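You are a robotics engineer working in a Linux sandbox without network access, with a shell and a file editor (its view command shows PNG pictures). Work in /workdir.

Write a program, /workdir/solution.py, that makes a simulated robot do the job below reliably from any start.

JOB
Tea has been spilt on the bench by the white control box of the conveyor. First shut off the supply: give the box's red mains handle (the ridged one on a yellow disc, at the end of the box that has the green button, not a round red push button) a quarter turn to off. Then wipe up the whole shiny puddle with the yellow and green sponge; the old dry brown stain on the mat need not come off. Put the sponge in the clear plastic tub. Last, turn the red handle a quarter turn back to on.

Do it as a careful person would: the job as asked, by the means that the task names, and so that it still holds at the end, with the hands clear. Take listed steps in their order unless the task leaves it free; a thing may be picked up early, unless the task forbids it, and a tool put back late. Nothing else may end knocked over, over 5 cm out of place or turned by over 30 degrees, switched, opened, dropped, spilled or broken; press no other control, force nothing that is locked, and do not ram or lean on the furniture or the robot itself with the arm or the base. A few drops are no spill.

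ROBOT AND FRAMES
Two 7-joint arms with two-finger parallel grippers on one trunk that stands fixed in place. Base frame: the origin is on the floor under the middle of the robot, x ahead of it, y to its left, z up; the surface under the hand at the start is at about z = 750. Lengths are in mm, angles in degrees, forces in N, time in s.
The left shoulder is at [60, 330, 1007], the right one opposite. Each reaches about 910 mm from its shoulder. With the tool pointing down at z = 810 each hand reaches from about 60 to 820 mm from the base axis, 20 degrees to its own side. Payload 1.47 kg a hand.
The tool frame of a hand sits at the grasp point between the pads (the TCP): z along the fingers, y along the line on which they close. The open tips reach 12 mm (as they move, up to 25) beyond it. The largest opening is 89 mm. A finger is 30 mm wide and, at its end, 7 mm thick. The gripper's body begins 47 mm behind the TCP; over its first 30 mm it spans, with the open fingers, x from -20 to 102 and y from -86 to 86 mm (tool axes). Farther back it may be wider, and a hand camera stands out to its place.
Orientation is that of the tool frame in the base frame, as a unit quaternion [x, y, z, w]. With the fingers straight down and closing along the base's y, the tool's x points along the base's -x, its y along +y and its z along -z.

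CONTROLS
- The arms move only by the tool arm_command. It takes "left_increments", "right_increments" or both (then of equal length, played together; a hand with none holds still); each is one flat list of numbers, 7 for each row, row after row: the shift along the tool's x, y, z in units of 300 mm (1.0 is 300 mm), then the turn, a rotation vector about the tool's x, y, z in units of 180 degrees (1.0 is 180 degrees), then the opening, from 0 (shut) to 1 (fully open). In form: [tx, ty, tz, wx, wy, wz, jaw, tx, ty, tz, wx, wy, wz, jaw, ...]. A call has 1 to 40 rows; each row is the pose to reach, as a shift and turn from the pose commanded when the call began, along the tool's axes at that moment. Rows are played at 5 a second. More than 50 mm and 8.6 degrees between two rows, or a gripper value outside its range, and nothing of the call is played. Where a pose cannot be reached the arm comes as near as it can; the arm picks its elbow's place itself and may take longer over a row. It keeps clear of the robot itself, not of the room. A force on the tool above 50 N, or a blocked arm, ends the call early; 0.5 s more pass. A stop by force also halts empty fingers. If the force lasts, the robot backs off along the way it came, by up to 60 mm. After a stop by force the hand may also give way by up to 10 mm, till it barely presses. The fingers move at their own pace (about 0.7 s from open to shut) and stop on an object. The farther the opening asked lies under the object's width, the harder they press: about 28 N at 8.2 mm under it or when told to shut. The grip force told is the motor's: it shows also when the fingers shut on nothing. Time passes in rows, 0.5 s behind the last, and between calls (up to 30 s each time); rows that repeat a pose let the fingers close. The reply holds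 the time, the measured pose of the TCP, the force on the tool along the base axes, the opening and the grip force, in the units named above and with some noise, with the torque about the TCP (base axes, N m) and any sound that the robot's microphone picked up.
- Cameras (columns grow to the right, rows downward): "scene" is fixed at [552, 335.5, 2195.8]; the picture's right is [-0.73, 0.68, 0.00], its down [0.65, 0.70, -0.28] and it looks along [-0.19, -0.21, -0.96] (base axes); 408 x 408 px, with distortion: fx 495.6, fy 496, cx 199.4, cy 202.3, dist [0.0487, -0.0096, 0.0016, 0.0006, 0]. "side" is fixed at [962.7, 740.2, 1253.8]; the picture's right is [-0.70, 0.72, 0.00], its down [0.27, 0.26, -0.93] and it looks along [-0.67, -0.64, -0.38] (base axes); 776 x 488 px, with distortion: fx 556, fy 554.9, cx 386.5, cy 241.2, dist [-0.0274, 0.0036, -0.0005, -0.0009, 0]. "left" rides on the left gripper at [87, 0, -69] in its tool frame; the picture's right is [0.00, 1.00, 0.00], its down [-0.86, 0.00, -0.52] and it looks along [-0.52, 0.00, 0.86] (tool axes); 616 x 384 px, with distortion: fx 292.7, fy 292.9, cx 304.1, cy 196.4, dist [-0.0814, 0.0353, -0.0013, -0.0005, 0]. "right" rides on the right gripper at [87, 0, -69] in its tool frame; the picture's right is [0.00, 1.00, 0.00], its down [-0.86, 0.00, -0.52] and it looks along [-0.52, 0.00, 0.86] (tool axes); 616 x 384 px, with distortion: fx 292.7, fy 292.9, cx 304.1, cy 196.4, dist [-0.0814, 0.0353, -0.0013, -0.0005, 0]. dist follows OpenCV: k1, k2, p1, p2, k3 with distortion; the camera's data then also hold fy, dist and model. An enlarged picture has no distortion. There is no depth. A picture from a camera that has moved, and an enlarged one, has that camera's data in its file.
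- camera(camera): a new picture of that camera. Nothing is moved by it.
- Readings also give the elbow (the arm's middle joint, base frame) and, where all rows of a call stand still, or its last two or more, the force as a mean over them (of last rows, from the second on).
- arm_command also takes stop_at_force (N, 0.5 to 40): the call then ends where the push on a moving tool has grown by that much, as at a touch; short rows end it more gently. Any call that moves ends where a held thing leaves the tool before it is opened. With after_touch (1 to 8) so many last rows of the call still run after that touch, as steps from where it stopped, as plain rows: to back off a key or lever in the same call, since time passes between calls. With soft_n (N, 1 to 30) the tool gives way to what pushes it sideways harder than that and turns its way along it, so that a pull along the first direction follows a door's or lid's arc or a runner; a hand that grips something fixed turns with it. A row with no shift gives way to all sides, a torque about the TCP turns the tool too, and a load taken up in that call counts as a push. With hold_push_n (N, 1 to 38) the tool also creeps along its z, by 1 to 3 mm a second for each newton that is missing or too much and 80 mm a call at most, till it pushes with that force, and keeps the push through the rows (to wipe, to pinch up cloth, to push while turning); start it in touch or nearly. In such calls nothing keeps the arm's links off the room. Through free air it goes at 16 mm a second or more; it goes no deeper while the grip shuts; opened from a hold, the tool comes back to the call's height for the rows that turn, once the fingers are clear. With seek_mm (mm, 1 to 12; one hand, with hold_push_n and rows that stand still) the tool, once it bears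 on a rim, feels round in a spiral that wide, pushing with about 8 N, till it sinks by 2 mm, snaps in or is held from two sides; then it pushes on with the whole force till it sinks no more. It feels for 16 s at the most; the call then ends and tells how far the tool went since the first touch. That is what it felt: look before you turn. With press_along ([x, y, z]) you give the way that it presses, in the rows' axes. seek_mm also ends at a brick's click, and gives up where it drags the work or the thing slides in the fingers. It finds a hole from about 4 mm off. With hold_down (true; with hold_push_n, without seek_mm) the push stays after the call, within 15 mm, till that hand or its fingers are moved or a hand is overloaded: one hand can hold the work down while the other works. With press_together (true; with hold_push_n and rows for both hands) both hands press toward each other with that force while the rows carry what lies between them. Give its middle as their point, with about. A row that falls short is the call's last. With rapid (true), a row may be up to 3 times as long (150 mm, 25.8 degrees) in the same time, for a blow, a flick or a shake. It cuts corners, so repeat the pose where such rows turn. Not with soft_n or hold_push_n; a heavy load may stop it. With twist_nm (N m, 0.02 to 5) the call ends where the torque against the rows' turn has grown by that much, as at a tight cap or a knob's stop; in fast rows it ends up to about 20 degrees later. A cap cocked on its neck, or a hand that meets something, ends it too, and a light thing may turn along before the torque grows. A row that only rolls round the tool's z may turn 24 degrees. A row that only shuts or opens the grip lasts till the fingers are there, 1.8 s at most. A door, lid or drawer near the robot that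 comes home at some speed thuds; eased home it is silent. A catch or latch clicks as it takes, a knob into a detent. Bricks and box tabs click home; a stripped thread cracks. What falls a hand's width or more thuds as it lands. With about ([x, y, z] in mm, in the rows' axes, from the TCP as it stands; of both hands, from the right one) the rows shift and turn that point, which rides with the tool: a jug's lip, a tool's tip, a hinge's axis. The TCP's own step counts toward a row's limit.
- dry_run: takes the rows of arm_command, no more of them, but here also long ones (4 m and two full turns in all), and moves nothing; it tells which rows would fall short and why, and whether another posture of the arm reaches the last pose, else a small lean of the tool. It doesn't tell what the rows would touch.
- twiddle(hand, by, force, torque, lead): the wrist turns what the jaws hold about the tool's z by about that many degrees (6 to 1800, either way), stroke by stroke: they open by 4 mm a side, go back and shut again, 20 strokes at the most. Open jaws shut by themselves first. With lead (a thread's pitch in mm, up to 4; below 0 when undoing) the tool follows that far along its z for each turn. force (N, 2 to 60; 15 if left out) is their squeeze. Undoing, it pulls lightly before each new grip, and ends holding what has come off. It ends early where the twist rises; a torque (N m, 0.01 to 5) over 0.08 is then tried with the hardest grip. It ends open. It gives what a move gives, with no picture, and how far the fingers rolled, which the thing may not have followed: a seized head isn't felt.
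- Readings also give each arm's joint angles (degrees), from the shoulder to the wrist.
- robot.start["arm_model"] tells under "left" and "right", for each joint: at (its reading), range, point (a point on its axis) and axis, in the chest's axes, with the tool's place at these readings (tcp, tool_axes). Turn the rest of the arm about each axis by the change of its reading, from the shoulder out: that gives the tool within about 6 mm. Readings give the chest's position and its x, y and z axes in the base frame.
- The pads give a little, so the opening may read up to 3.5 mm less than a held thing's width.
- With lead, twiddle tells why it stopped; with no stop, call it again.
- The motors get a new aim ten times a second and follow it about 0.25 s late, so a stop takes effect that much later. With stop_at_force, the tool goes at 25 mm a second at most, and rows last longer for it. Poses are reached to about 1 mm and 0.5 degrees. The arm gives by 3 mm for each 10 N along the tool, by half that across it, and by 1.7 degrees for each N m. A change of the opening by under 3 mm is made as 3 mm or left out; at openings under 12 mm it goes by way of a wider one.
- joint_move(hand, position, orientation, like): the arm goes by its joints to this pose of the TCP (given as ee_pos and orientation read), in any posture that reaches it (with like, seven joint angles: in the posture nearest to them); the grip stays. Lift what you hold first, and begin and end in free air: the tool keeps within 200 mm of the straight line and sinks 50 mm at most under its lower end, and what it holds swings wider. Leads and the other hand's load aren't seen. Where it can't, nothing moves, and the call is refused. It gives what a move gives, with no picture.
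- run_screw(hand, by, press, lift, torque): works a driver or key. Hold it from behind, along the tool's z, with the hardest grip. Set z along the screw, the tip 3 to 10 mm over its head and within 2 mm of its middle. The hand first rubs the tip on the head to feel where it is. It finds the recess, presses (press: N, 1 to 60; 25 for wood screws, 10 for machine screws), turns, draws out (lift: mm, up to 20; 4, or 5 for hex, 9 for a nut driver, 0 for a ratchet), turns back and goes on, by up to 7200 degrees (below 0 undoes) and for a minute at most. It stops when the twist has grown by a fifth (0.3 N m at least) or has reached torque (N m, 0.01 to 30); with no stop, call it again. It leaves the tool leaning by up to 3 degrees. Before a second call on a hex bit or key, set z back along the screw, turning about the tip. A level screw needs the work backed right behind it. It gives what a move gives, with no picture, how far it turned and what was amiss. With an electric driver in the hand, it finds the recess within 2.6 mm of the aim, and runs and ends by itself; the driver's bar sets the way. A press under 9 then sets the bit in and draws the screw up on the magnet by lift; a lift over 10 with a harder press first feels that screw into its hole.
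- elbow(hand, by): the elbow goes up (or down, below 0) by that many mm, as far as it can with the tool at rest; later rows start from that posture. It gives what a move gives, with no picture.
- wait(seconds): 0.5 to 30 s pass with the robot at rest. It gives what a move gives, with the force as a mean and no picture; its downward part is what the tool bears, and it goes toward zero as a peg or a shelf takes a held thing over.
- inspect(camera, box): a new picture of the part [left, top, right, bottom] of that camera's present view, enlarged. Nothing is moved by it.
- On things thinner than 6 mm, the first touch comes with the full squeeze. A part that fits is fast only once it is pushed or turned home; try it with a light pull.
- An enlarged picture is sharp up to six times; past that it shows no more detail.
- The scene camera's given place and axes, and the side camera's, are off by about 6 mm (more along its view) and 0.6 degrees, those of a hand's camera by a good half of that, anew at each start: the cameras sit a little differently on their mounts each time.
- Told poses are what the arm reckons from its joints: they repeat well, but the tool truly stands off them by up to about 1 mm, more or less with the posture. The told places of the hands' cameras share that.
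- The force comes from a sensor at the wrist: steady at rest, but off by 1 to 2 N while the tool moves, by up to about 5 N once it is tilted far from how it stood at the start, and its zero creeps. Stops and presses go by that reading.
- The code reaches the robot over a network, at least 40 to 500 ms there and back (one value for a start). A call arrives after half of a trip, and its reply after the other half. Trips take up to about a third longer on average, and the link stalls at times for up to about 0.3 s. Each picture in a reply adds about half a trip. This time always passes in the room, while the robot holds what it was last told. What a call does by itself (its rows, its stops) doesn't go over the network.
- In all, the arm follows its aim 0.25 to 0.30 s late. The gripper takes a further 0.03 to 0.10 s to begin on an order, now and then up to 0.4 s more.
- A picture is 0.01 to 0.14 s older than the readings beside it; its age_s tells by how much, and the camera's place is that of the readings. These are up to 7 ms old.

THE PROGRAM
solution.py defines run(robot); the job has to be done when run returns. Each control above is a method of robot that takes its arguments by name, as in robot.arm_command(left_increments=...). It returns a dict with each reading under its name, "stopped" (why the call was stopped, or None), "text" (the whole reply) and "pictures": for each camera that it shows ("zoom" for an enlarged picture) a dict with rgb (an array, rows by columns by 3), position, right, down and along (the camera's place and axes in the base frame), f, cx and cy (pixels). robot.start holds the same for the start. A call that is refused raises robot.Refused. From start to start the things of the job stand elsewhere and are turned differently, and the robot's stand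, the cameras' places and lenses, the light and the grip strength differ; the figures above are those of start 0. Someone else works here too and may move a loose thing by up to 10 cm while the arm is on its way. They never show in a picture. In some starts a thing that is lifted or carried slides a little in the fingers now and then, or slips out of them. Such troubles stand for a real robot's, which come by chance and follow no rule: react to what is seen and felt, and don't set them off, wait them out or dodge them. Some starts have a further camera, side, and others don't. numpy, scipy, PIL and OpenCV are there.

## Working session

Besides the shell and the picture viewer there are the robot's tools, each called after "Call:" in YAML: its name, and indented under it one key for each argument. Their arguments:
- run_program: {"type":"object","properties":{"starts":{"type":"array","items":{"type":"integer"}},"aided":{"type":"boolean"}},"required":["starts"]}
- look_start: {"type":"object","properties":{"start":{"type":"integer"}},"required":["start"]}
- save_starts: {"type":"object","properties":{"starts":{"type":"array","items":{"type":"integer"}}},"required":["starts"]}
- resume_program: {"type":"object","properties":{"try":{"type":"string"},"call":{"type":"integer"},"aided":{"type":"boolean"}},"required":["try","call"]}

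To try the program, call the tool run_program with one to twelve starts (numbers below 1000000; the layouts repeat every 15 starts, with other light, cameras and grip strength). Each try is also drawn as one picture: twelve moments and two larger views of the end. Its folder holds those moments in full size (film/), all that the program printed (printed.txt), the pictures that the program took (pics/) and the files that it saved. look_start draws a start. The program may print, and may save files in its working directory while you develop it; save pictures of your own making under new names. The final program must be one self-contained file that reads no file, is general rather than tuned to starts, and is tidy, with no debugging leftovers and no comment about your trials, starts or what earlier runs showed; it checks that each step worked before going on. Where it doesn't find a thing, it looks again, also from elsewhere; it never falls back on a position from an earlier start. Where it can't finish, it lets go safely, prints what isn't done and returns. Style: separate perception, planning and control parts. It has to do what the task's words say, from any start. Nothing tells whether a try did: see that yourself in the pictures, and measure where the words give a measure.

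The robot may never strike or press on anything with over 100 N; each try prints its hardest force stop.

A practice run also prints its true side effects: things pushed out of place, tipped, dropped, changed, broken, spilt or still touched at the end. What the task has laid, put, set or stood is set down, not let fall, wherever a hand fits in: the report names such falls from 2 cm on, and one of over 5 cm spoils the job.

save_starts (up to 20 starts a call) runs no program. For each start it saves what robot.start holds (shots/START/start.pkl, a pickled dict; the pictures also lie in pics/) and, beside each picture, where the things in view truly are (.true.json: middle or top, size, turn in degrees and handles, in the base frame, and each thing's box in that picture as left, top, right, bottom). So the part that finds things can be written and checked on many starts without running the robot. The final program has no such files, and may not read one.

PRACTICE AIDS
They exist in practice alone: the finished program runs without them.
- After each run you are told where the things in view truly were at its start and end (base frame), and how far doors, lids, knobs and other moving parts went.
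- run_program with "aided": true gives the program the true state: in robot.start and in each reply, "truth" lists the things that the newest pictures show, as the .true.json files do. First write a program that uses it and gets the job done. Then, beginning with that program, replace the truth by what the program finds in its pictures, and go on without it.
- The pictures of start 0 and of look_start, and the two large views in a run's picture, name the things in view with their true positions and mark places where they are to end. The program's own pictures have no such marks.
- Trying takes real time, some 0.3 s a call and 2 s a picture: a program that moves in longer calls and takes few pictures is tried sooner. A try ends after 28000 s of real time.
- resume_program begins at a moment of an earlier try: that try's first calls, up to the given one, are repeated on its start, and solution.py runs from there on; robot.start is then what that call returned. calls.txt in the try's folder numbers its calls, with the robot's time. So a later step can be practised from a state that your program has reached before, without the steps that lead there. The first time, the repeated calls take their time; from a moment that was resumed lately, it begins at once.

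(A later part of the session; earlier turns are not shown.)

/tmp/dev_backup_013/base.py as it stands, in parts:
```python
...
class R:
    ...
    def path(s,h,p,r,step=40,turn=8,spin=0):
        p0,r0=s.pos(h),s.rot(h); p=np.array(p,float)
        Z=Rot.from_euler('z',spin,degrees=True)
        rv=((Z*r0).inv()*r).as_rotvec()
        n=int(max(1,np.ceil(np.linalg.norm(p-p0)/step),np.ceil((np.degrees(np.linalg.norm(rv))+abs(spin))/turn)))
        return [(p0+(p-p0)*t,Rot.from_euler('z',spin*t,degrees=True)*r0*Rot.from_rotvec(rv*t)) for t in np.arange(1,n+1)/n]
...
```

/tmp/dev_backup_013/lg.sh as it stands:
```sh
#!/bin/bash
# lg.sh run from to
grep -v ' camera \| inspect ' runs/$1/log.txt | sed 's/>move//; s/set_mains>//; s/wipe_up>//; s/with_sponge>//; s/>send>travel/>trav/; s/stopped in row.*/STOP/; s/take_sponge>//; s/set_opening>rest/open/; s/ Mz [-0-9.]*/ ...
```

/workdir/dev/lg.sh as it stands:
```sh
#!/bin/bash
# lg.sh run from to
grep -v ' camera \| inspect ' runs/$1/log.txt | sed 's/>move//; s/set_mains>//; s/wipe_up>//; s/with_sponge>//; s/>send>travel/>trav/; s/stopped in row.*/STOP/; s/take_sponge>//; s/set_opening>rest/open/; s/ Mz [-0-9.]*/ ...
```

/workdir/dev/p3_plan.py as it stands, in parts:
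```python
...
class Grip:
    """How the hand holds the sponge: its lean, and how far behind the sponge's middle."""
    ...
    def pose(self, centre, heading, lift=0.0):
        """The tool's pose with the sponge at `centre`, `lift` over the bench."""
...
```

Call:
run_program:
  starts: [1,2,3,8,7,9,11,4,6,0]
  aided: true

```text
start 1: the program ran to its end; ended at 191 s after 118 calls; force stops 0; side effects: none; picture: runs/014_start1/film.png
truly, at the start (base frame, mm): belt mains switch middle [720.0, -205.0, 815.0], turned to 90.0 degrees (shut 0.0, open 90.0); sponge middle [640.0, 107.0, 766.0]; clear plastic tub top [719.0, 351.0, 754.0], turned 8.0 degrees
truly, at the end (base frame, mm): belt mains switch middle [720.0, -205.0, 815.0], turned to 90.0 degrees (shut 0.0, open 90.0); sponge middle [714.0, 353.0, 770.0]; clear plastic tub top [719.0, 351.0, 754.0], turned 8.0 degrees; emergency stop middle [722.0, -455.0, 830.0], slid to 0.0 (shut 0.0, open 8.0); belt speed dial middle [720.0, -385.0, 815.0], turned to 60.0 degrees (shut 0.0, open 120.0); red stop button middle [720.0, -325.0, 814.0], slid to -0.0 (shut 0.0, open 4.0)
truly, parts that move: belt mains switch turns from 0 (shut) to 90 (open) degrees: 90 at the start, 0.2 to 90 on the way, 90 at the end; green start button slides from 0 (shut) to 4 (open) mm: -0 at the start, -0 to -0 on the way, -0 at the end; red stop button slides from 0 (shut) to 4 (open) mm: -0 at the start, -0 to -0 on the way, -0 at the end; belt speed dial turns from 0 (shut) to 120 (open) degrees: 60 at the start, 60 to 60 on the way, 60 at the end; emergency stop slides from 0 (shut) to 8 (open) mm: 0 at the start, 0 to 0 on the way, 0 at the end; counter reset button slides from 0 (shut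) to 4 (open) mm: -0 at the start, -0 to -0 on the way, -0 at the end; line lamp switch turns from 0 (shut) to 90 (open) degrees: 90 at the start, 90 to 90 on the way, 90 at the end; digital scale tare button slides from 0 (shut) to 2 (open) mm: -0 at the start, -0 to -0 on the way, -0 at the end
FAULT slip_lift
done: turn the mains off
fault injected
the sponge slipped out of the fingers; taking it again
done: wipe up the puddle
done: put the sponge in the tub
done: turn the mains back on

start 2: the program ran to its end; ended at 190 s after 116 calls; force stops 0; side effects: none; picture: runs/014_start2/film.png
truly, at the start (base frame, mm): belt mains switch middle [620.0, -155.0, 815.0], turned to 90.0 degrees (shut 0.0, open 90.0); sponge middle [674.0, 129.0, 766.0]; clear plastic tub top [623.0, 403.0, 754.0], turned -9.0 degrees; emergency stop middle [622.0, -405.0, 830.0], slid to 0.0 (shut 0.0, open 8.0); line lamp switch middle [688.0, -405.0, 815.0], turned to 90.0 degrees (shut 0.0, open 90.0)
truly, at the end (base frame, mm): belt mains switch middle [620.0, -155.0, 815.0], turned to 90.0 degrees (shut 0.0, open 90.0); sponge middle [621.0, 402.0, 770.0]; clear plastic tub top [623.0, 403.0, 754.0], turned -9.0 degrees; emergency stop middle [622.0, -405.0, 830.0], slid to 0.0 (shut 0.0, open 8.0); belt speed dial middle [620.0, -335.0, 815.0], turned to 60.0 degrees (shut 0.0, open 120.0); red stop button middle [620.0, -275.0, 814.0], slid to -0.0 (shut 0.0, open 4.0); clear plastic tub middle [623.0, 403.0, 778.0], turned -9.0 degrees; green start button middle [620.0, -220.0, 814.0], slid to -0.0 (shut 0.0, open 4.0); line lamp switch middle [688.0, -405.0, 815.0], turned to 90.0 degrees (shut 0.0, open 90.0); counter reset button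 middle [692.0, -342.0, 814.0], slid to -0.0 (shut 0.0, open 4.0)
truly, parts that move: belt mains switch turns from 0 (shut) to 90 (open) degrees: 90 at the start, 0.3 to 90 on the way, 90 at the end; emergency stop slides from 0 (shut) to 8 (open) mm: 0 at the start, 0 to 0 on the way, 0 at the end; line lamp switch turns from 0 (shut) to 90 (open) degrees: 90 at the start, 90 to 90 on the way, 90 at the end; belt speed dial turns from 0 (shut) to 120 (open) degrees: 60 at the start, 60 to 60 on the way, 60 at the end; red stop button slides from 0 (shut) to 4 (open) mm: -0 at the start, -0 to -0 on the way, -0 at the end; green start button slides from 0 (shut) to 4 (open) mm: -0 at the start, -0 to -0 on the way, -0 at the end; counter reset button slides from 0 (shut) to 4 (open) mm: -0 at the start, -0 to -0 on the way, -0 at the end; digital scale tare button slides from 0 (shut) to 2 (open) mm: -0 at the start, -0 to -0 on the way, -0 at the end
FAULT slip_high
done: turn the mains off
fault injected
the sponge slipped out of the fingers; taking it again
done: wipe up the puddle
done: put the sponge in the tub
done: turn the mains back on

start 3: the program ran to its end; ended at 320 s after 238 calls; force stops 0; side effects: sponge was dropped, not set down; sponge was let fall 7 cm into its place; picture: runs/014_start3/film.png
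truly, at the start (base frame, mm): belt mains switch middle [720.0, -205.0, 815.0], turned to 90.0 degrees (shut 0.0, open 90.0); sponge middle [803.0, 88.0, 766.0]; clear plastic tub top [728.0, 373.0, 754.0], turned 0.0 degrees
truly, at the end (base frame, mm): belt mains switch middle [720.0, -205.0, 815.0], turned to 90.0 degrees (shut 0.0, open 90.0); sponge middle [727.0, 381.0, 770.0]; clear plastic tub top [730.0, 374.0, 754.0], turned 0.0 degrees; emergency stop middle [722.0, -455.0, 830.0], slid to 0.0 (shut 0.0, open 8.0); belt speed dial middle [720.0, -385.0, 815.0], turned to 60.0 degrees (shut 0.0, open 120.0); red stop button middle [720.0, -325.0, 814.0], slid to -0.0 (shut 0.0, open 4.0)
truly, parts that move: belt mains switch turns from 0 (shut) to 90 (open) degrees: 90 at the start, 0 to 90 on the way, 90 at the end; red stop button slides from 0 (shut) to 4 (open) mm: -0 at the start, -0 to -0 on the way, -0 at the end; green start button slides from 0 (shut) to 4 (open) mm: -0 at the start, -0 to -0 on the way, -0 at the end; belt speed dial turns from 0 (shut) to 120 (open) degrees: 60 at the start, 60 to 60 on the way, 60 at the end; emergency stop slides from 0 (shut) to 8 (open) mm: 0 at the start, 0 to 0 on the way, 0 at the end; counter reset button slides from 0 (shut) to 4 (open) mm: -0 at the start, -0 to -0 on the way, -0 at the end; line lamp switch turns from 0 (shut) to 90 (open) degrees: 90 at the start, 90 to 90 on the way, 90 at the end; digital scale tare button slides from 0 (shut) to 2 (open) mm: -0 at the start, -0 to -0 on the way, -0 at the end
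FAULT slip_tub
done: turn the mains off
done: wipe up the puddle
fault injected
the sponge slipped out of the fingers; taking it again
done: put the sponge in the tub
done: turn the mains back on

start 8: the program ran to its end; ended at 296 s after 224 calls; force stops 0; side effects: sponge tipped; sponge was dropped, not set down; sponge was let fall 7 cm into its place; picture: runs/014_start8/film.png
truly, at the start (base frame, mm): belt mains switch middle [670.0, -205.0, 815.0], turned to 90.0 degrees (shut 0.0, open 90.0); sponge middle [685.0, 98.0, 766.0]; clear plastic tub top [615.0, 329.0, 754.0], turned 17.0 degrees
truly, at the end (base frame, mm): belt mains switch middle [670.0, -205.0, 815.0], turned to 90.0 degrees (shut 0.0, open 90.0); sponge middle [623.0, 353.0, 770.0]; clear plastic tub top [614.0, 334.0, 754.0], turned 18.0 degrees; clear plastic tub middle [614.0, 334.0, 778.0], turned 18.0 degrees; emergency stop middle [672.0, -455.0, 830.0], slid to 0.0 (shut 0.0, open 8.0); belt speed dial middle [670.0, -385.0, 815.0], turned to 60.0 degrees (shut 0.0, open 120.0); red stop button middle [670.0, -325.0, 814.0], slid to -0.0 (shut 0.0, open 4.0); green start button middle [670.0, -270.0, 814.0], slid to -0.0 (shut 0.0, open 4.0)
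truly, parts that move: belt mains switch turns from 0 (shut) to 90 (open) degrees: 90 at the start, 0.1 to 90 on the way, 90 at the end; green start button slides from 0 (shut) to 4 (open) mm: -0 at the start, -0 to -0 on the way, -0 at the end; red stop button slides from 0 (shut) to 4 (open) mm: -0 at the start, -0 to -0 on the way, -0 at the end; belt speed dial turns from 0 (shut) to 120 (open) degrees: 60 at the start, 60 to 60 on the way, 60 at the end; emergency stop slides from 0 (shut) to 8 (open) mm: 0 at the start, 0 to 0 on the way, 0 at the end; counter reset button slides from 0 (shut) to 4 (open) mm: -0 at the start, -0 to -0 on the way, -0 at the end; line lamp switch turns from 0 (shut) to 90 (open) degrees: 90 at the start, 90 to 90 on the way, 90 at the end; digital scale tare button slides from 0 (shut) to 2 (open) mm: -0 at the start, -0 to -0 on the way, -0 at the end
FAULT slip_rim
done: turn the mains off
done: wipe up the puddle
fault injected
the sponge slipped out of the fingers; taking it again
done: put the sponge in the tub
done: turn the mains back on

start 7: the program ran to its end; ended at 239 s after 137 calls; force stops 0; side effects: none; picture: runs/014_start7/film.png
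truly, at the start (base frame, mm): belt mains switch middle [720.0, -205.0, 815.0], turned to 90.0 degrees (shut 0.0, open 90.0); sponge middle [821.0, -29.0, 766.0]; clear plastic tub top [645.0, 207.0, 754.0], turned 131.0 degrees; clear plastic tub middle [645.0, 207.0, 778.0], turned 131.0 degrees
truly, at the end (base frame, mm): belt mains switch middle [720.0, -205.0, 815.0], turned to 89.8 degrees (shut 0.0, open 90.0); sponge middle [644.0, 209.0, 770.0]; clear plastic tub top [645.0, 207.0, 754.0], turned 131.0 degrees; emergency stop middle [722.0, -455.0, 830.0], slid to 0.0 (shut 0.0, open 8.0); belt speed dial middle [720.0, -385.0, 815.0], turned to 60.0 degrees (shut 0.0, open 120.0); red stop button middle [720.0, -325.0, 814.0], slid to -0.0 (shut 0.0, open 4.0)
truly, parts that move: belt mains switch turns from 0 (shut) to 90 (open) degrees: 90 at the start, -0 to 90 on the way, 89.8 at the end; red stop button slides from 0 (shut) to 4 (open) mm: -0 at the start, -0 to -0 on the way, -0 at the end; green start button slides from 0 (shut) to 4 (open) mm: -0 at the start, -0 to -0 on the way, -0 at the end; belt speed dial turns from 0 (shut) to 120 (open) degrees: 60 at the start, 60 to 60 on the way, 60 at the end; emergency stop slides from 0 (shut) to 8 (open) mm: 0 at the start, 0 to 0 on the way, 0 at the end; counter reset button slides from 0 (shut) to 4 (open) mm: -0 at the start, -0 to -0 on the way, -0 at the end; line lamp switch turns from 0 (shut) to 90 (open) degrees: 90 at the start, 90 to 90 on the way, 90 at the end; digital scale tare button slides from 0 (shut) to 2 (open) mm: -0 at the start, -0 to -0 on the way, -0 at the end
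FAULT slip_fetch
done: turn the mains off
fault injected
the sponge slipped out of the fingers; taking it again
done: wipe up the puddle
done: put the sponge in the tub
done: turn the mains back on

start 9: the program ran to its end; ended at 208 s after 108 calls; force stops 0; side effects: none; picture: runs/014_start9/film.png
truly, at the start (base frame, mm): belt mains switch middle [670.0, -205.0, 815.0], turned to 90.0 degrees (shut 0.0, open 90.0); sponge middle [632.0, 107.0, 766.0]; clear plastic tub top [672.0, 308.0, 754.0], turned 101.0 degrees; green start button middle [670.0, -270.0, 814.0], slid to -0.0 (shut 0.0, open 4.0); red stop button middle [670.0, -325.0, 814.0], slid to -0.0 (shut 0.0, open 4.0); belt speed dial middle [670.0, -385.0, 815.0], turned to 60.0 degrees (shut 0.0, open 120.0); emergency stop middle [672.0, -455.0, 830.0], slid to 0.0 (shut 0.0, open 8.0)
truly, at the end (base frame, mm): belt mains switch middle [670.0, -205.0, 815.0], turned to 89.4 degrees (shut 0.0, open 90.0); sponge middle [668.0, 311.0, 770.0]; clear plastic tub top [672.0, 308.0, 754.0], turned 101.0 degrees; red stop button middle [670.0, -325.0, 814.0], slid to -0.0 (shut 0.0, open 4.0); green start button middle [670.0, -270.0, 814.0], slid to -0.0 (shut 0.0, open 4.0); clear plastic tub middle [672.0, 308.0, 778.0], turned 101.0 degrees
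truly, parts that move: belt mains switch turns from 0 (shut) to 90 (open) degrees: 90 at the start, -0 to 90 on the way, 89.4 at the end; green start button slides from 0 (shut) to 4 (open) mm: -0 at the start, -0 to -0 on the way, -0 at the end; red stop button slides from 0 (shut) to 4 (open) mm: -0 at the start, -0 to -0 on the way, -0 at the end; belt speed dial turns from 0 (shut) to 120 (open) degrees: 60 at the start, 60 to 60 on the way, 60 at the end; emergency stop slides from 0 (shut) to 8 (open) mm: 0 at the start, 0 to 0 on the way, 0 at the end; counter reset button slides from 0 (shut) to 4 (open) mm: -0 at the start, -0 to -0 on the way, -0 at the end; line lamp switch turns from 0 (shut) to 90 (open) degrees: 90 at the start, 90 to 90 on the way, 90 at the end; digital scale tare button slides from 0 (shut) to 2 (open) mm: -0 at the start, -0 to -0 on the way, -0 at the end
ight_contact_force: [0.0, -0.1, -0.1]
right_moment: [0.02, -0.02, -0.01]
right_gripper_width: 88.4
right_gripper_force: 0.0
right_joint angles: [26.3, -39.0, -27.3, 129.7, -16.9, 86.3, 5.8]
right_elbow: [-62.0, -417.0, 1263.9]
left joints allow a turn about the tool's z of: [220.0, -200.0]
chest posi
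55 time: 90.4
left_ee_pos: [628.7, 105.7, 825.3]
left_orientation: [0.988, -0.084, 0.131, 0.011]
left_contact_force: [-0.1, -0.2, 0.1]
left_moment: [0.03, -0.03, 0.02]
left_gripper_width: 53.0
left_gripper_force: 3.8
left_joint angles: [24.6, 28.0, -2.7, 108.7, -4.2, 28.6, 16.2]
left_elbow: [228.0, 255.9, 1241.0]
right_ee_pos: [360.2, -398.7, 1068.2]
right_orientation: [1.0, -0.002, -0.001, 0.001]
right_contact_force: [0.0, -0.2, -0.2]
right_moment: [0.03, -0.01, -0.01]
right_gripper_width: 88.4
right_gripper_force: 0.0
right_joint angles: [26.3, -39.0, -27.3, 129.7, -16.9, 86.3, 5.8]
right_elbow: [-62.0, -417.0, 1263.9]
left joints allow a turn about the tool's z of: [220.0, -200.0]
chest posi
58 time: 92.6
left_ee_pos: [628.7, 105.7, 825.1]
left_orientation: [0.988, -0.084, 0.131, 0.011]
left_contact_force: [-0.3, -1.0, 0.5]
left_moment: [0.14, -0.05, 0.05]
left_gripper_width: 56.1
left_gripper_force: 3.4
left_joint angles: [24.6, 28.1, -2.6, 108.7, -4.2, 28.6, 16.2]
left_elbow: [228.0, 255.9, 1241.0]
right_ee_pos: [360.1, -398.7, 1068.2]
right_orientation: [1.0, -0.002, -0.001, 0.001]
right_contact_force: [0.0, -0.1, -0.1]
right_moment: [0.02, -0.01, -0.01]
right_gripper_width: 88.4
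right_gripper_force: 0.0
right_joint angles: [26.3, -39.0, -27.3, 129.7, -16.9, 86.3, 5.8]
right_elbow: [-62.0, -417.0, 1263.9]
left joints allow a turn about the tool's z of: [220.0, -200.0]
chest posi
61 time: 94.6
left_ee_pos: [628.1, 105.9, 824.0]
left_orientation: [0.988, -0.084, 0.13, 0.011]
left_contact_force: [-0.5, -0.2, 0.6]
left_moment: [0.03, -0.07, 0.01]
left_gripper_width: 61.5
left_gripper_force: 1.3
left_joint angles: [24.6, 28.1, -2.6, 108.8, -4.3, 28.5, 16.3]
left_elbow: [229.1, 256.1, 1241.1]
right_ee_pos: [360.1, -398.7, 1068.2]
right_orientation: [1.0, -0.002, -0.001, 0.001]
right_contact_force: [0.0, 0.0, -0.1]
right_moment: [0.0, -0.01, 0.0]
right_gripper_width: 88.4
right_gripper_force: 0.1
right_joint angles: [26.3, -39.0, -27.3, 129.7, -16.9, 86.3, 5.8]
right_elbow: [-62.0, -417.0, 1263.9]
left joints allow a turn about the tool's z of: [220.0, -200.0]
chest position:
done: wipe up the puddle
done: put the sponge in the tub
done: turn the mains back on

start 11: the program ran to its end; ended at 178 s after 105 calls; force stops 0; side effects: none; picture: runs/014_start11/film.png
truly, at the start (base frame, mm): belt mains switch middle [670.0, -205.0, 815.0], turned to 90.0 degrees (shut 0.0, open 90.0); sponge middle [663.0, 135.0, 766.0]; clear plastic tub top [591.0, 394.0, 754.0], turned 103.0 degrees; emergency stop middle [672.0, -455.0, 830.0], slid to 0.0 (shut 0.0, open 8.0); line lamp switch middle [738.0, -455.0, 815.0], turned to 90.0 degrees (shut 0.0, open 90.0); belt speed dial middle [670.0, -385.0, 815.0], turned to 60.0 degrees (shut 0.0, open 120.0)
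truly, at the end (base frame, mm): belt mains switch middle [670.0, -205.0, 815.0], turned to 90.0 degrees (shut 0.0, open 90.0); sponge middle [590.0, 393.0, 770.0]; clear plastic tub top [591.0, 394.0, 754.0], turned 103.0 degrees; clear plastic tub middle [591.0, 394.0, 778.0], turned 103.0 degrees; emergency stop middle [672.0, -455.0, 830.0], slid to 0.0 (shut 0.0, open 8.0); belt speed dial middle [670.0, -385.0, 815.0], turned to 60.0 degrees (shut 0.0, open 120.0); red stop button middle [670.0, -325.0, 814.0], slid to -0.0 (shut 0.0, open 4.0); green start button middle [670.0, -270.0, 814.0], slid to -0.0 (shut 0.0, open 4.0)
truly, parts that move: belt mains switch turns from 0 (shut) to 90 (open) degrees: 90 at the start, 0.1 to 90 on the way, 90 at the end; emergency stop slides from 0 (shut) to 8 (open) mm: 0 at the start, 0 to 0 on the way, 0 at the end; line lamp switch turns from 0 (shut) to 90 (open) degrees: 90 at the start, 90 to 90 on the way, 90 at the end; belt speed dial turns from 0 (shut) to 120 (open) degrees: 60 at the start, 60 to 60 on the way, 60 at the end; red stop button slides from 0 (shut) to 4 (open) mm: -0 at the start, -0 to -0 on the way, -0 at the end; green start button slides from 0 (shut) to 4 (open) mm: -0 at the start, -0 to -0 on the way, -0 at the end; counter reset button slides from 0 (shut) to 4 (open) mm: -0 at the start, -0 to -0 on the way, -0 at the end; digital scale tare button slides from 0 (shut) to 2 (open) mm: -0 at the start, -0 to -0 on the way, -0 at the end
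FAULT moved_sponge
done: turn the mains off
fault injected
done: wipe up the puddle
done: put the sponge in the tub
done: turn the mains back on

start 4: the program ran to its end; ended at 165 s after 102 calls; force stops 0; side effects: none; picture: runs/014_start4/film.png
truly, at the start (base frame, mm): belt mains switch middle [670.0, -155.0, 815.0], turned to 90.0 degrees (shut 0.0, open 90.0); sponge middle [796.0, 7.0, 766.0]; clear plastic tub top [658.0, 210.0, 754.0], turned -24.0 degrees
truly, at the end (base frame, mm): belt mains switch middle [670.0, -155.0, 815.0], turned to 89.9 degrees (shut 0.0, open 90.0); sponge middle [657.0, 210.0, 770.0]; clear plastic tub top [658.0, 210.0, 754.0], turned -24.0 degrees; emergency stop middle [672.0, -405.0, 830.0], slid to 0.0 (shut 0.0, open 8.0); belt speed dial middle [670.0, -335.0, 815.0], turned to 60.0 degrees (shut 0.0, open 120.0); red stop button middle [670.0, -275.0, 814.0], slid to -0.0 (shut 0.0, open 4.0); green start button middle [670.0, -220.0, 814.0], slid to -0.0 (shut 0.0, open 4.0)
truly, parts that move: belt mains switch turns from 0 (shut) to 90 (open) degrees: 90 at the start, -0 to 90 on the way, 89.9 at the end; green start button slides from 0 (shut) to 4 (open) mm: -0 at the start, -0 to -0 on the way, -0 at the end; red stop button slides from 0 (shut) to 4 (open) mm: -0 at the start, -0 to -0 on the way, -0 at the end; belt speed dial turns from 0 (shut) to 120 (open) degrees: 60 at the start, 60 to 60 on the way, 60 at the end; emergency stop slides from 0 (shut) to 8 (open) mm: 0 at the start, 0 to 0 on the way, 0 at the end; counter reset button slides from 0 (shut) to 4 (open) mm: -0 at the start, -0 to -0 on the way, -0 at the end; line lamp switch turns from 0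 (shut) to 90 (open) degrees: 90 at the start, 90 to 90 on the way, 90 at the end; digital scale tare button slides from 0 (shut) to 2 (open) mm: -0 at the start, -0 to -0 on the way, -0 at the end
FAULT moved_tub2
done: turn the mains off
fault injected
done: wipe up the puddle
done: put the sponge in the tub
done: turn the mains back on

start 6: the program ran to its end; ended at 188 s after 114 calls; force stops 0; side effects: none; picture: runs/014_start6/film.png
truly, at the start (base frame, mm): belt mains switch middle [670.0, -255.0, 815.0], turned to 90.0 degrees (shut 0.0, open 90.0); sponge middle [813.0, 64.0, 766.0]; clear plastic tub top [622.0, 243.0, 754.0], turned 159.0 degrees; green start button middle [670.0, -320.0, 814.0], slid to -0.0 (shut 0.0, open 4.0); red stop button middle [670.0, -375.0, 814.0], slid to -0.0 (shut 0.0, open 4.0)
truly, at the end (base frame, mm): belt mains switch middle [670.0, -255.0, 815.0], turned to 89.9 degrees (shut 0.0, open 90.0); sponge middle [616.0, 244.0, 770.0]; clear plastic tub top [622.0, 243.0, 754.0], turned 159.0 degrees; belt speed dial middle [670.0, -435.0, 815.0], turned to 60.0 degrees (shut 0.0, open 120.0); red stop button middle [670.0, -375.0, 814.0], slid to -0.0 (shut 0.0, open 4.0); emergency stop middle [672.0, -505.0, 830.0], slid to 0.0 (shut 0.0, open 8.0); green start button middle [670.0, -320.0, 814.0], slid to -0.0 (shut 0.0, open 4.0); clear plastic tub middle [622.0, 243.0, 778.0], turned 159.0 degrees
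truly, parts that move: belt mains switch turns from 0 (shut) to 90 (open) degrees: 90 at the start, -0 to 90 on the way, 89.9 at the end; green start button slides from 0 (shut) to 4 (open) mm: -0 at the start, -0 to -0 on the way, -0 at the end; red stop button slides from 0 (shut) to 4 (open) mm: -0 at the start, -0 to -0 on the way, -0 at the end; belt speed dial turns from 0 (shut) to 120 (open) degrees: 60 at the start, 60 to 60 on the way, 60 at the end; counter reset button slides from 0 (shut) to 4 (open) mm: -0 at the start, -0 to -0 on the way, -0 at the end; emergency stop slides from 0 (shut) to 8 (open) mm: 0 at the start, 0 to 0 on the way, 0 at the end; line lamp switch turns from 0 (shut) to 90 (open) degrees: 90 at the start, 90 to 90 on the way, 90 at the end; digital scale tare button slides from 0 (shut) to 2 (open) mm: -0 at the start, -0 to -0 on the way, -0 at the end
FAULT hook
done: turn the mains off
fault injected
done: wipe up the puddle
done: put the sponge in the tub
done: turn the mains back on

start 0: the program ran to its end; ended at 142 s after 66 calls; force stops 0; side effects: sponge was let fall 3 cm into its place; picture: runs/014_start0/film.png
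truly, at the start (base frame, mm): belt mains switch middle [420.0, -255.0, 815.0], turned to 90.0 degrees (shut 0.0, open 90.0); sponge middle [649.0, 288.0, 766.0]; clear plastic tub top [357.0, 357.0, 754.0], turned -93.0 degrees; green start button middle [420.0, -320.0, 814.0], slid to -0.0 (shut 0.0, open 4.0); clear plastic tub middle [357.0, 357.0, 778.0], turned -93.0 degrees; red stop button middle [420.0, -375.0, 814.0], slid to -0.0 (shut 0.0, open 4.0); belt speed dial middle [420.0, -435.0, 815.0], turned to 60.0 degrees (shut 0.0, open 120.0); counter reset button middle [492.0, -442.0, 814.0], slid to -0.0 (shut 0.0, open 4.0); black watch shell middle [633.0, -238.0, 759.0], turned -88.0 degrees; emergency stop middle [422.0, -505.0, 830.0], slid to 0.0 (shut 0.0, open 8.0)
truly, at the end (base frame, mm): belt mains switch middle [420.0, -255.0, 815.0], turned to 0.1 degrees (shut 0.0, open 90.0); sponge middle [438.0, -93.0, 766.0]; clear plastic tub top [357.0, 357.0, 754.0], turned -93.0 degrees; red stop button middle [420.0, -375.0, 814.0], slid to -0.0 (shut 0.0, open 4.0); belt speed dial middle [420.0, -435.0, 815.0], turned to 60.0 degrees (shut 0.0, open 120.0); emergency stop middle [422.0, -505.0, 830.0], slid to 0.0 (shut 0.0, open 8.0); green start button middle [420.0, -320.0, 814.0], slid to -0.0 (shut 0.0, open 4.0); counter reset button middle [492.0, -442.0, 814.0], slid to -0.0 (shut 0.0, open 4.0); clear plastic tub middle [357.0, 357.0, 778.0], turned -93.0 degrees; line lamp switch middle [488.0, -505.0, 815.0], turned to 90.0 degrees (shut 0.0, open 90.0); dusting brush middle [610.0, 490.0, 758.0], turned -20.0 degrees; black watch shell middle [637.0, -348.0, 759.0], turned -96.0 degrees; black watch shell middle [635.0,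 -295.0, 759.0], turned -95.0 degrees; black watch shell middle [633.0, -238.0, 759.0], turned -88.0 degrees
truly, parts that move: belt mains switch turns from 0 (shut) to 90 (open) degrees: 90 at the start, 0.1 to 90 on the way, 0.1 at the end; green start button slides from 0 (shut) to 4 (open) mm: -0 at the start, -0 to -0 on the way, -0 at the end; red stop button slides from 0 (shut) to 4 (open) mm: -0 at the start, -0 to -0 on the way, -0 at the end; belt speed dial turns from 0 (shut) to 120 (open) degrees: 60 at the start, 60 to 60 on the way, 60 at the end; counter reset button slides from 0 (shut) to 4 (open) mm: -0 at the start, -0 to -0 on the way, -0 at the end; emergency stop slides from 0 (shut) to 8 (open) mm: 0 at the start, 0 to 0 on the way, 0 at the end; digital scale tare button slides from 0 (shut) to 2 (open) mm: -0 at the start, -0 to -0 on the way, -0 at the end; line lamp switch turns from 0 (shut) to 90 (open) degrees: 90 at the start, 90 to 90 on the way, 90 at the end
FAULT slide_back
done: turn the mains off
fault injected
the sponge was stopped while wiping; not done: wipe up the puddle, put the sponge in the tub, turn the mains back on
```

```bash
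cd /workdir; bash dev/lg.sh 014_start0 | sed -n '/grasp>feel/,$p' | cut -c1-170; grep "stopped" runs/014_start0/log.txt | tail -1 | sed 's/.*wipe//'; echo; bash dev/lg.sh 014_start3 | sed -n '/FAULT/,$p' | head -42; echo;  bash dev/lg.sh 014_start8 | sed -n '/FAULT/,$p' | head -34
```

```text
43 t89 l [644.1, 284.2, 836.5] h39 t15 F [0.0, 0.1, 0.1] w 88.8 0.1 j [5, 35, 44] grasp>feel>rest  
44 t92 l [645.1, 284.4, 786.8] h40 t15 F [0.0, 0.2, 0.1] w 88.8 0.0 j [8, 28, 44] grasp>feel  
       find_sponge -> (([648.7, 287.1]), np.float64(39.7), )
46 t94 l [628.0, 271.2, 794.7] h40 t15 F [0.0, 0.2, 0.0] w 88.8 0.1 j [6, 28, 46] grasp>set_opening  
47 t96 l [628.8, 270.7, 796.9] h40 t15 F [-1.2, -0.2, 3.6] w 46.1 4.3 j [6, 29, 46] grasp>set_opening>open  
48 t100 l [399.9, -13.6, 862.6] h-54 t15 F [0.0, 0.2, -0.2] w 45.2 2.3 j [7, 24, -14] wipe>lower>carry  
      truth sponge [416.0, -38.0, 828.0] 
49 t102 l [402.2, -13.7, 864.5] h-53 t15 F [0.0, 0.1, -0.1] w 45.2 2.7 j [5, 25, -12] wipe>lower>carry  
50 t103 l [402.3, -13.9, 864.9] h-53 t15 F [0.0, 0.1, -0.1] w 45.2 2.5 j [5, 25, -12] wipe>lower>feel>rest  
51 t107 l [402.0, -14.5, 799.9] h-53 t15 F [-0.3, 0.0, 1.7] w 45.6 3.2 j [14, 14, -19] wipe>lower>feel STOP
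      truth sponge [418.0, -38.0, 767.0] 
52 t108 l [401.9, -14.2, 799.9] h-53 t15 F [-0.2, -0.1, 1.7] w 45.6 3.3 j [14, 14, -19] wipe>lower>feel>rest  
53 t109 l [401.3, -14.9, 799.4] h-53 t15 F [0.1, 0.3, 2.1] w 45.6 3.6 j [14, 14, -20] wipe>rub  
54 t110 l [401.9, -14.4, 798.3] h-53 t15 F [-0.2, 0.3, 2.8] w 45.6 3.7 j [16, 14, -21] wipe>rub  
55 t114 l [305.6, -87.1, 794.6] h-52 t15 F [4.1, 3.3, 4.6] w 45.6 4.5 j [1, 13, 7] wipe>rub  
      truth sponge [329.0, -107.0, 767.0] 
56 t118 l [395.8, -21.4, 791.9] h-54 t15 F [-4.7, -3.0, 5.1] w 46.1 5.0 j [16, 13, -21] wipe>rub  
      truth sponge [407.0, -51.0, 767.0] 
57 t120 l [429.5, -46.7, 791.9] h-53 t14 F [-6.3, 3.2, 5.9] w 46.3 5.5 j [12, 17, -18] wipe>rub  
      truth sponge [438.0, -67.0, 765.0] 
58 t123 l [336.9, -124.7, 793.4] h-52 t15 F [3.8, 3.3, 4.1] w 46.1 4.9 j [4, 15, 4] wipe>rub  
      truth sponge [360.0, -144.0, 767.0] 
59 t127 l [422.3, -57.9, 791.7] h-54 t15 F [-4.4, -3.3, 4.9] w 46.1 4.3 j [12, 16, -17] wipe>rub  
      truth sponge [435.0, -87.0, 767.0] 
60 t128 l [403.6, -14.6, 792.2] h-53 t15 F [-2.1, -3.4, 4.5] w 45.2 2.3 j [12, 12, -18] wipe>rub  
      truth sponge [419.0, -43.0, 789.0] 
61 t131 l [361.1, -43.8, 794.1] h-52 t15 F [0.3, 2.2, 4.4] w 44.8 1.9 j [4, 12, -3] wipe>rub STOP
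      truth sponge [389.0, -71.0, 789.0] 
62 t132 l [361.3, -43.3, 794.5] h-52 t15 F [0.9, 3.0, 4.7] w 44.8 1.7 j [6, 12, -5] stand_clear>feel>rest  
63 t134 l [363.3, -43.2, 790.2] h-52 t15 F [1.0, 3.7, 5.6] w 45.2 1.7 j [7, 11, -6] stand_clear>feel STOP
64 t135 l [361.8, -43.7, 790.5] h-52 t15 F [1.0, 3.6, 5.4] w 45.2 2.2 j [6, 11, -5] stand_clear>feel>rest  
65 t137 l [360.9, -43.8, 789.2] h-52 t15 F [1.3, 2.3, 3.5] w 68.7 2.7 j [7, 11, -6] stand_clear>let_go>set_opening>open  
      truth sponge [393.0, -63.0, 793.0] 
66 t141 l [360.8, 399.5, 1064.5] h0 t0 F [-0.2, 0.1, -0.1] w 68.0 0.0 j [-17, 85, 5] stand_clear>park>travel  
      truth sponge [438.0, -93.0, 766.0] 
63 t134 l [363.3, -43.2, 790.2] h-52 t15 F [1.0, 3.7, 5.6] Mz 0.1 w 45.2 1.7 j [7, 11, -6] stand_clear>feel stopped in row 4 (left hand): the force on the tool changed  

   FAULT drop
73 t127 l [720.9, 374.8, 864.9] h-0 t15 F [0.3, -0.1, 0.7] w 44.0 0.0 j [9, 38, -10] set_down>lower>feel>rest>_drop  
74 t128 l [720.9, 374.7, 864.9] h-0 t15 F [0.2, -0.1, 0.5] w 68.0 0.1 j [9, 38, -10] recover>set_opening>open  
75 t129 l [720.6, 374.8, 900.8] h-0 t15 F [-0.4, -0.7, 0.6] w 68.0 0.1 j [9, 43, -10] put_away>recover  
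76 t131 l [674.7, 370.3, 960.3] h4 t25 F [0.2, -0.1, 0.5] w 68.0 0.1 j [5, 30, -3] locate>view_of>trav  
77 t132 l [674.7, 370.3, 960.2] h4 t25 F [0.3, 0.0, 0.6] w 88.8 0.1 j [5, 30, -3] locate>view_of>set_opening>open  
       find_tub -> (([724.2, 373.6]), np.float64(-0.5), )
79 t133 l [671.7, 371.6, 960.6] h4 t25 F [0.5, -0.1, 0.4] w 88.8 0.1 j [4, 30, -3] locate>view_of>trav  
       find_sponge -> (([720.6, 380.9]), np.float64(1.0), )
81 t136 l [707.9, 380.7, 884.6] h1 t15 F [0.1, 0.0, 0.4] w 88.8 0.1 j [8, 40, -9] grasp>trav  
       find_sponge -> (([719.9, 381.1]), np.float64(0.5), )
83 t137 l [707.7, 380.8, 884.9] h1 t15 F [-0.1, 0.2, 0.5] w 74.0 0.1 j [8, 40, -9] grasp>set_opening>open  
84 t138 l [716.2, 381.4, 841.8] h0 t15 F [0.4, 0.1, 0.7] w 74.0 0.1 j [10, 35, -10] put_away>grasp  
85 t139 l [716.1, 381.9, 841.3] h0 t15 F [0.2, 0.0, 0.5] w 74.0 0.1 j [10, 35, -10] grasp>feel>rest  
86 t141 l [716.4, 380.4, 815.3] h0 t15 F [0.0, -0.4, 1.1] w 74.0 0.0 j [11, 32, -11] put_away>grasp>feel STOP
87 t142 l [716.5, 380.8, 815.7] h1 t15 F [-0.1, 0.0, 1.4] w 74.0 0.5 j [12, 33, -12] grasp>feel>rest  
88 t143 l [716.7, 380.5, 815.2] h1 t15 F [0.0, -0.5, 1.5] w 74.0 0.0 j [11, 32, -11] put_away>grasp>feel STOP
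89 t144 l [716.7, 380.7, 815.3] h0 t15 F [0.4, -0.5, 1.3] w 74.0 0.1 j [11, 32, -11] grasp>feel>rest  
90 t146 l [716.3, 381.4, 815.4] h1 t15 F [0.0, -0.8, 1.3] w 74.0 0.0 j [12, 32, -12] put_away>grasp>feel STOP
91 t147 l [716.4, 381.4, 815.4] h1 t15 F [-0.1, 0.0, 0.9] w 74.0 0.2 j [12, 32, -12] grasp>feel>rest  
92 t148 l [716.9, 380.6, 815.3] h1 t15 F [-0.3, -0.2, 1.3] w 74.0 0.3 j [11, 32, -11] put_away>grasp>feel STOP
93 t149 l [715.7, 380.8, 815.4] h0 t15 F [0.0, 0.3, 0.9] w 74.0 0.1 j [12, 32, -12] grasp>feel>rest  
94 t150 l [708.3, 381.1, 885.1] h0 t15 F [0.4, 0.5, 0.5] w 74.0 0.1 j [9, 40, -10] put_away>grasp  
95 t151 l [669.7, 377.3, 960.7] h4 t25 F [0.2, 0.3, 0.6] w 74.0 0.0 j [6, 30, -4] locate>view_of>trav  
96 t152 l [669.8, 377.2, 960.2] h4 t25 F [0.3, -0.1, 0.5] w 88.8 0.0 j [5, 30, -3] locate>view_of>set_opening>open  
       find_sponge -> (([720.9, 380.6]), np.float64(0.8), )
98 t154 l [708.8, 380.5, 884.9] h1 t15 F [0.3, 0.1, 0.1] w 88.8 0.1 j [9, 41, -9] grasp>trav  
       find_sponge -> (([720. , 381.4]), np.float64(0.5), )
100 t156 l [709.3, 381.0, 884.6] h1 t15 F [0.1, 0.2, 0.7] w 74.0 0.0 j [9, 40, -9] grasp>set_opening>open  
101 t157 l [716.2, 381.6, 841.1] h0 t15 F [0.4, 0.4, 0.8] w 74.0 0.0 j [10, 35, -11] put_away>grasp  
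102 t158 l [716.1, 381.6, 841.3] h0 t15 F [0.1, 0.1, 0.5] w 74.0 0.0 j [10, 35, -11] grasp>feel>rest  
103 t160 l [716.3, 381.2, 815.4] h0 t15 F [0.1, -0.2, 0.8] w 74.0 0.2 j [11, 32, -11] put_away>grasp>feel STOP
104 t162 l [716.4, 381.4, 815.5] h0 t15 F [0.1, 0.1, 0.5] w 74.0 0.0 j [11, 32, -11] grasp>feel>rest  
105 t163 l [716.7, 381.2, 815.3] h1 t15 F [0.2, -0.1, 0.9] w 74.0 0.7 j [11, 32, -11] put_away>grasp>feel STOP
106 t164 l [716.6, 381.2, 815.4] h1 t15 F [0.1, 0.1, 0.7] w 74.0 0.4 j [11, 32, -11] grasp>feel>rest  
107 t165 l [716.6, 380.9, 815.2] h1 t15 F [0.1, -0.4, 1.2] w 74.0 0.1 j [11, 32, -11] put_away>grasp>feel STOP
108 t166 l [716.7, 381.3, 815.6] h1 t15 F [0.1, 0.0, 1.1] w 74.0 0.5 j [11, 32, -11] grasp>feel>rest  
109 t167 l [716.7, 381.3, 815.3] h1 t15 F [-0.1, -0.1, 1.0] w 74.0 0.3 j [11, 32, -11] put_away>grasp>feel STOP
110 t168 l [716.5, 380.4, 815.6] h1 t15 F [0.2, 0.1, 0.4] w 74.0 0.1 j [11, 33, -11] grasp>feel>rest  
111 t169 l [706.5, 382.1, 884.8] h0 t15 F [0.0, -0.2, 0.5] w 74.0 0.0 j [9, 40, -10] put_away>grasp  
112 t171 l [670.3, 377.4, 959.8] h5 t25 F [0.3, 0.0, 0.6] w 74.0 0.1 j [5, 30, -3] locate>view_of>trav  
113 t172 l [670.4, 377.3, 960.0] h5 t25 F [0.5, 0.2, 0.5] w 88.8 0.0 j [5, 30, -3] locate>view_of>set_opening>open  

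   FAULT drop
70 t117 l [629.9, 283.3, 868.6] h3 t15 F [-0.1, 0.1, 0.1] w 43.9 0.1 j [0, 31, 8] stow>hover_over_tub>carry>_drop  
71 t118 l [629.9, 283.3, 868.7] h3 t15 F [0.0, 0.0, 0.3] w 68.0 0.0 j [0, 30, 8] recover>set_opening>open  
72 t119 l [629.4, 283.4, 899.4] h3 t15 F [-0.2, 0.0, -0.1] w 68.0 0.2 j [0, 35, 8] put_away>recover  
73 t121 l [567.1, 329.9, 960.6] h-0 t25 F [0.1, 0.0, 0.1] w 68.0 0.0 j [-1, 27, 1] locate>view_of>trav  
74 t122 l [567.2, 329.8, 960.5] h-0 t25 F [0.1, 0.1, 0.1] w 88.7 0.0 j [-1, 27, 1] locate>view_of>set_opening>open  
       find_tub -> (([616. , 329.3]), np.float64(16.8), )
76 t124 l [580.6, 287.4, 961.0] h-5 t25 F [-0.1, 0.0, 0.2] w 88.7 0.2 j [-1, 26, 1] locate>view_of>trav  
       find_sponge -> (([626.3, 348.4]), np.float64(14.1), )
78 t126 l [576.5, 346.9, 960.7] h2 t25 F [0.1, 0.2, 0.2] w 88.7 0.1 j [-1, 26, 1] locate>view_of>trav  
       find_sponge -> (([626.7, 348. ]), np.float64(14.0), )
80 t129 l [615.0, 344.8, 885.9] h14 t15 F [0.3, 0.1, 0.5] w 88.7 0.1 j [-2, 32, 15] grasp>trav  
       find_sponge -> (([626.3, 348.1]), np.float64(14.1), )
82 t131 l [614.4, 345.0, 885.0] h14 t15 F [0.0, 0.2, 0.0] w 74.1 0.1 j [-2, 32, 15] grasp>set_opening>open  
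83 t132 l [623.7, 347.0, 841.9] h14 t15 F [0.1, 0.0, 0.2] w 74.1 0.0 j [-2, 26, 15] put_away>grasp  
84 t133 l [623.2, 347.8, 841.4] h14 t15 F [0.0, 0.0, 0.1] w 74.1 0.0 j [-1, 26, 15] grasp>feel>rest  
85 t135 l [623.4, 347.4, 826.9] h14 t15 F [-0.1, -0.4, 0.9] w 74.1 0.4 j [-1, 24, 15] put_away>grasp>feel STOP
86 t136 l [623.0, 346.7, 827.2] h14 t15 F [0.3, -0.1, 0.4] w 74.1 0.2 j [-1, 24, 15] grasp>feel>rest  
87 t137 l [623.6, 346.8, 826.9] h14 t15 F [0.4, -0.6, 0.1] w 74.1 0.1 j [-1, 24, 15] put_away>grasp>feel STOP
88 t138 l [623.4, 347.0, 826.6] h14 t15 F [0.4, 0.0, -0.2] w 74.1 0.0 j [-2, 24, 16] grasp>feel>rest  
89 t139 l [623.6, 347.6, 815.1] h14 t15 F [0.4, -0.8, 1.7] w 74.1 0.9 j [-1, 23, 15] put_away>grasp>feel STOP
      truth clear plastic tub [614.0, 333.0, 781.0] 17.0
90 t140 l [623.6, 347.2, 815.5] h14 t15 F [0.7, -0.8, 1.4] w 74.1 0.1 j [-1, 22, 15] grasp>feel>rest  
91 t141 l [614.0, 345.2, 884.6] h14 t15 F [0.1, -0.3, 0.0] w 74.1 0.1 j [-2, 32, 15] put_away>grasp  
92 t143 l [576.2, 346.9, 960.7] h2 t25 F [0.1, 0.1, 0.0] w 74.1 0.1 j [-1, 26, 0] locate>view_of>trav  
93 t144 l [576.2, 346.9, 960.7] h2 t25 F [-0.2, 0.2, 0.0] w 88.7 0.0 j [-1, 26, 0] locate>view_of>set_opening>open  
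       find_sponge -> (([625.1, 353.5]), np.float64(16.3), )
95 t146 l [613.9, 350.6, 884.8] h16 t15 F [0.1, 0.2, 0.5] w 88.7 0.0 j [-4, 32, 18] grasp>trav  
       find_sponge -> (([625.1, 354.3]), np.float64(16.1), )
97 t148 l [613.6, 350.8, 884.1] h16 t15 F [0.0, 0.2, 0.3] w 74.1 0.0 j [-4, 32, 18] grasp>set_opening>open  
98 t149 l [621.9, 353.3, 842.7] h16 t15 F [0.0, 0.0, 0.3] w 74.1 0.1 j [-3, 26, 18] put_away>grasp  
99 t150 l [621.1, 352.8, 841.3] h16 t15 F [-0.1, -0.1, 0.1] w 74.1 0.1 j [-3, 26, 18] grasp>feel>rest  
100 t152 l [622.4, 353.1, 826.8] h16 t15 F [-0.1, -0.4, 1.2] w 74.1 0.2 j [-3, 24, 18] put_away>grasp>feel STOP
101 t153 l [622.4, 353.2, 826.8] h16 t15 F [0.3, -0.4, 1.4] w 74.1 0.4 j [-3, 24, 18] grasp>feel>rest  
```

```bash
cd /workdir; grep "^61 " runs/014_start0/log.txt | sed 's/.*wipe>rub//'; cat > /tmp/t5.py <<'E'
import re,glob,numpy as np,sys
sys.path.insert(0,'/workdir/dev'); from shots import L
for f in sorted(glob.glob('/workdir/runs/01[34]*/log.txt')):
    out=[]
    ls=open(f).read().split('\n')
    def g(l): 
        m=re.search(r'\[(.*?), (.*?), (.*?)\] h\S+ t(\d+) F \[(.*?), (.*?), (.*?)\].* w (\S+) (\S+)',l); return [float(x) for x in m.groups()]
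    w=[g(l) for l in ls if re.search(r'wipe>(lower>)?feel>rest',l)][-1]; d=[g(l) for l in ls if re.search(r'stow>set_down>(lower>)?feel>rest',l)]
    r=np.array([g(l) for l in ls if 'wipe>rub' in l]); z0=L.Grip(5*round(w[3]/5)).pose(np.zeros(2),0).pos[2]
    print(f.split('/')[-2],'tilt',w[3],'touch %+.1f'%(w[2]-z0),'rub z %+.1f..%+.1f'%(r[2:,2].min()-z0,r[2:,2].max()-z0),'grip %.1f..%.1f'%(r[:,8].min(),r[:,8].max()),'lat %.1f'%np.hypot(r[:,4],r[:,5]).max(),'tub %+.1f'%(d[-1][2]-z0-4) if d else '')
E
python /tmp/t5.py
```

```text
 stopped in row 8 (left hand): the held thing left the tool;  
013_start10011 tilt 20.0 touch +7.6 rub z +0.5..+2.5 grip 5.7..7.2 lat 6.1 tub +7.1
013_start1002 tilt 25.0 touch +4.8 rub z -0.9..+1.1 grip 5.0..6.9 lat 6.7 tub +4.7
013_start11012 tilt 15.0 touch +5.2 rub z -1.3..+0.6 grip 5.9..7.2 lat 5.9 tub +5.0
013_start12013 tilt 15.0 touch +4.9 rub z -2.7..+0.1 grip 5.7..7.3 lat 6.6 tub +5.0
013_start2003 tilt 15.0 touch +6.8 rub z -1.2..+1.3 grip 5.6..7.8 lat 6.0 tub +5.7
013_start3004 tilt 25.0 touch +5.2 rub z -0.0..+1.5 grip 5.8..7.6 lat 6.0 tub +5.3
013_start4005 tilt 15.0 touch +5.2 rub z -1.1..+0.9 grip 5.8..8.0 lat 6.0 tub +5.2
013_start5006 tilt 15.0 touch +5.6 rub z -0.9..+1.1 grip 6.0..7.1 lat 6.4 tub +5.3
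013_start6007 tilt 20.0 touch +6.4 rub z -0.1..+2.3 grip 5.5..7.1 lat 5.8 tub +6.9
013_start7008 tilt 20.0 touch +7.0 rub z -0.6..+1.8 grip 5.9..7.0 lat 6.8 tub +7.0
013_start8009 tilt 30.0 touch +6.5 rub z +0.6..+2.4 grip 5.8..7.1 lat 5.8 tub +6.0
013_start9010 tilt 25.0 touch +5.9 rub z -0.9..+1.4 grip 5.5..6.9 lat 6.3 tub +5.3
014_start0 tilt 15.0 touch +12.8 rub z +4.6..+7.5 grip 1.9..5.5 lat 7.1 
014_start1 tilt 15.0 touch +6.4 rub z -0.4..+1.6 grip 5.4..7.8 lat 5.9 tub +5.8
014_start11 tilt 15.0 touch +5.5 rub z -1.3..+0.8 grip 5.3..7.5 lat 6.5 tub +5.3
014_start2 tilt 15.0 touch +6.8 rub z +0.2..+2.2 grip 6.0..7.8 lat 6.0 tub +5.8
014_start3 tilt 15.0 touch +5.5 rub z -0.5..+1.3 grip 5.7..7.0 lat 5.9 
014_start4 tilt 25.0 touch +5.2 rub z -0.8..+1.3 grip 5.7..7.3 lat 5.9 tub +5.2
014_start6 tilt 15.0 touch +5.7 rub z -0.9..+1.1 grip 5.6..7.8 lat 6.6 tub +7.0
014_start7 tilt 20.0 touch +6.3 rub z -0.0..+1.7 grip 5.3..7.2 lat 5.9 tub +6.5
014_start8 tilt 15.0 touch +6.9 rub z -0.6..+1.7 grip 6.2..8.0 lat 5.8 
014_start9 tilt 15.0 touch +5.2 rub z -0.9..+1.4 grip 6.3..7.6 lat 6.6 tub +5.0
```

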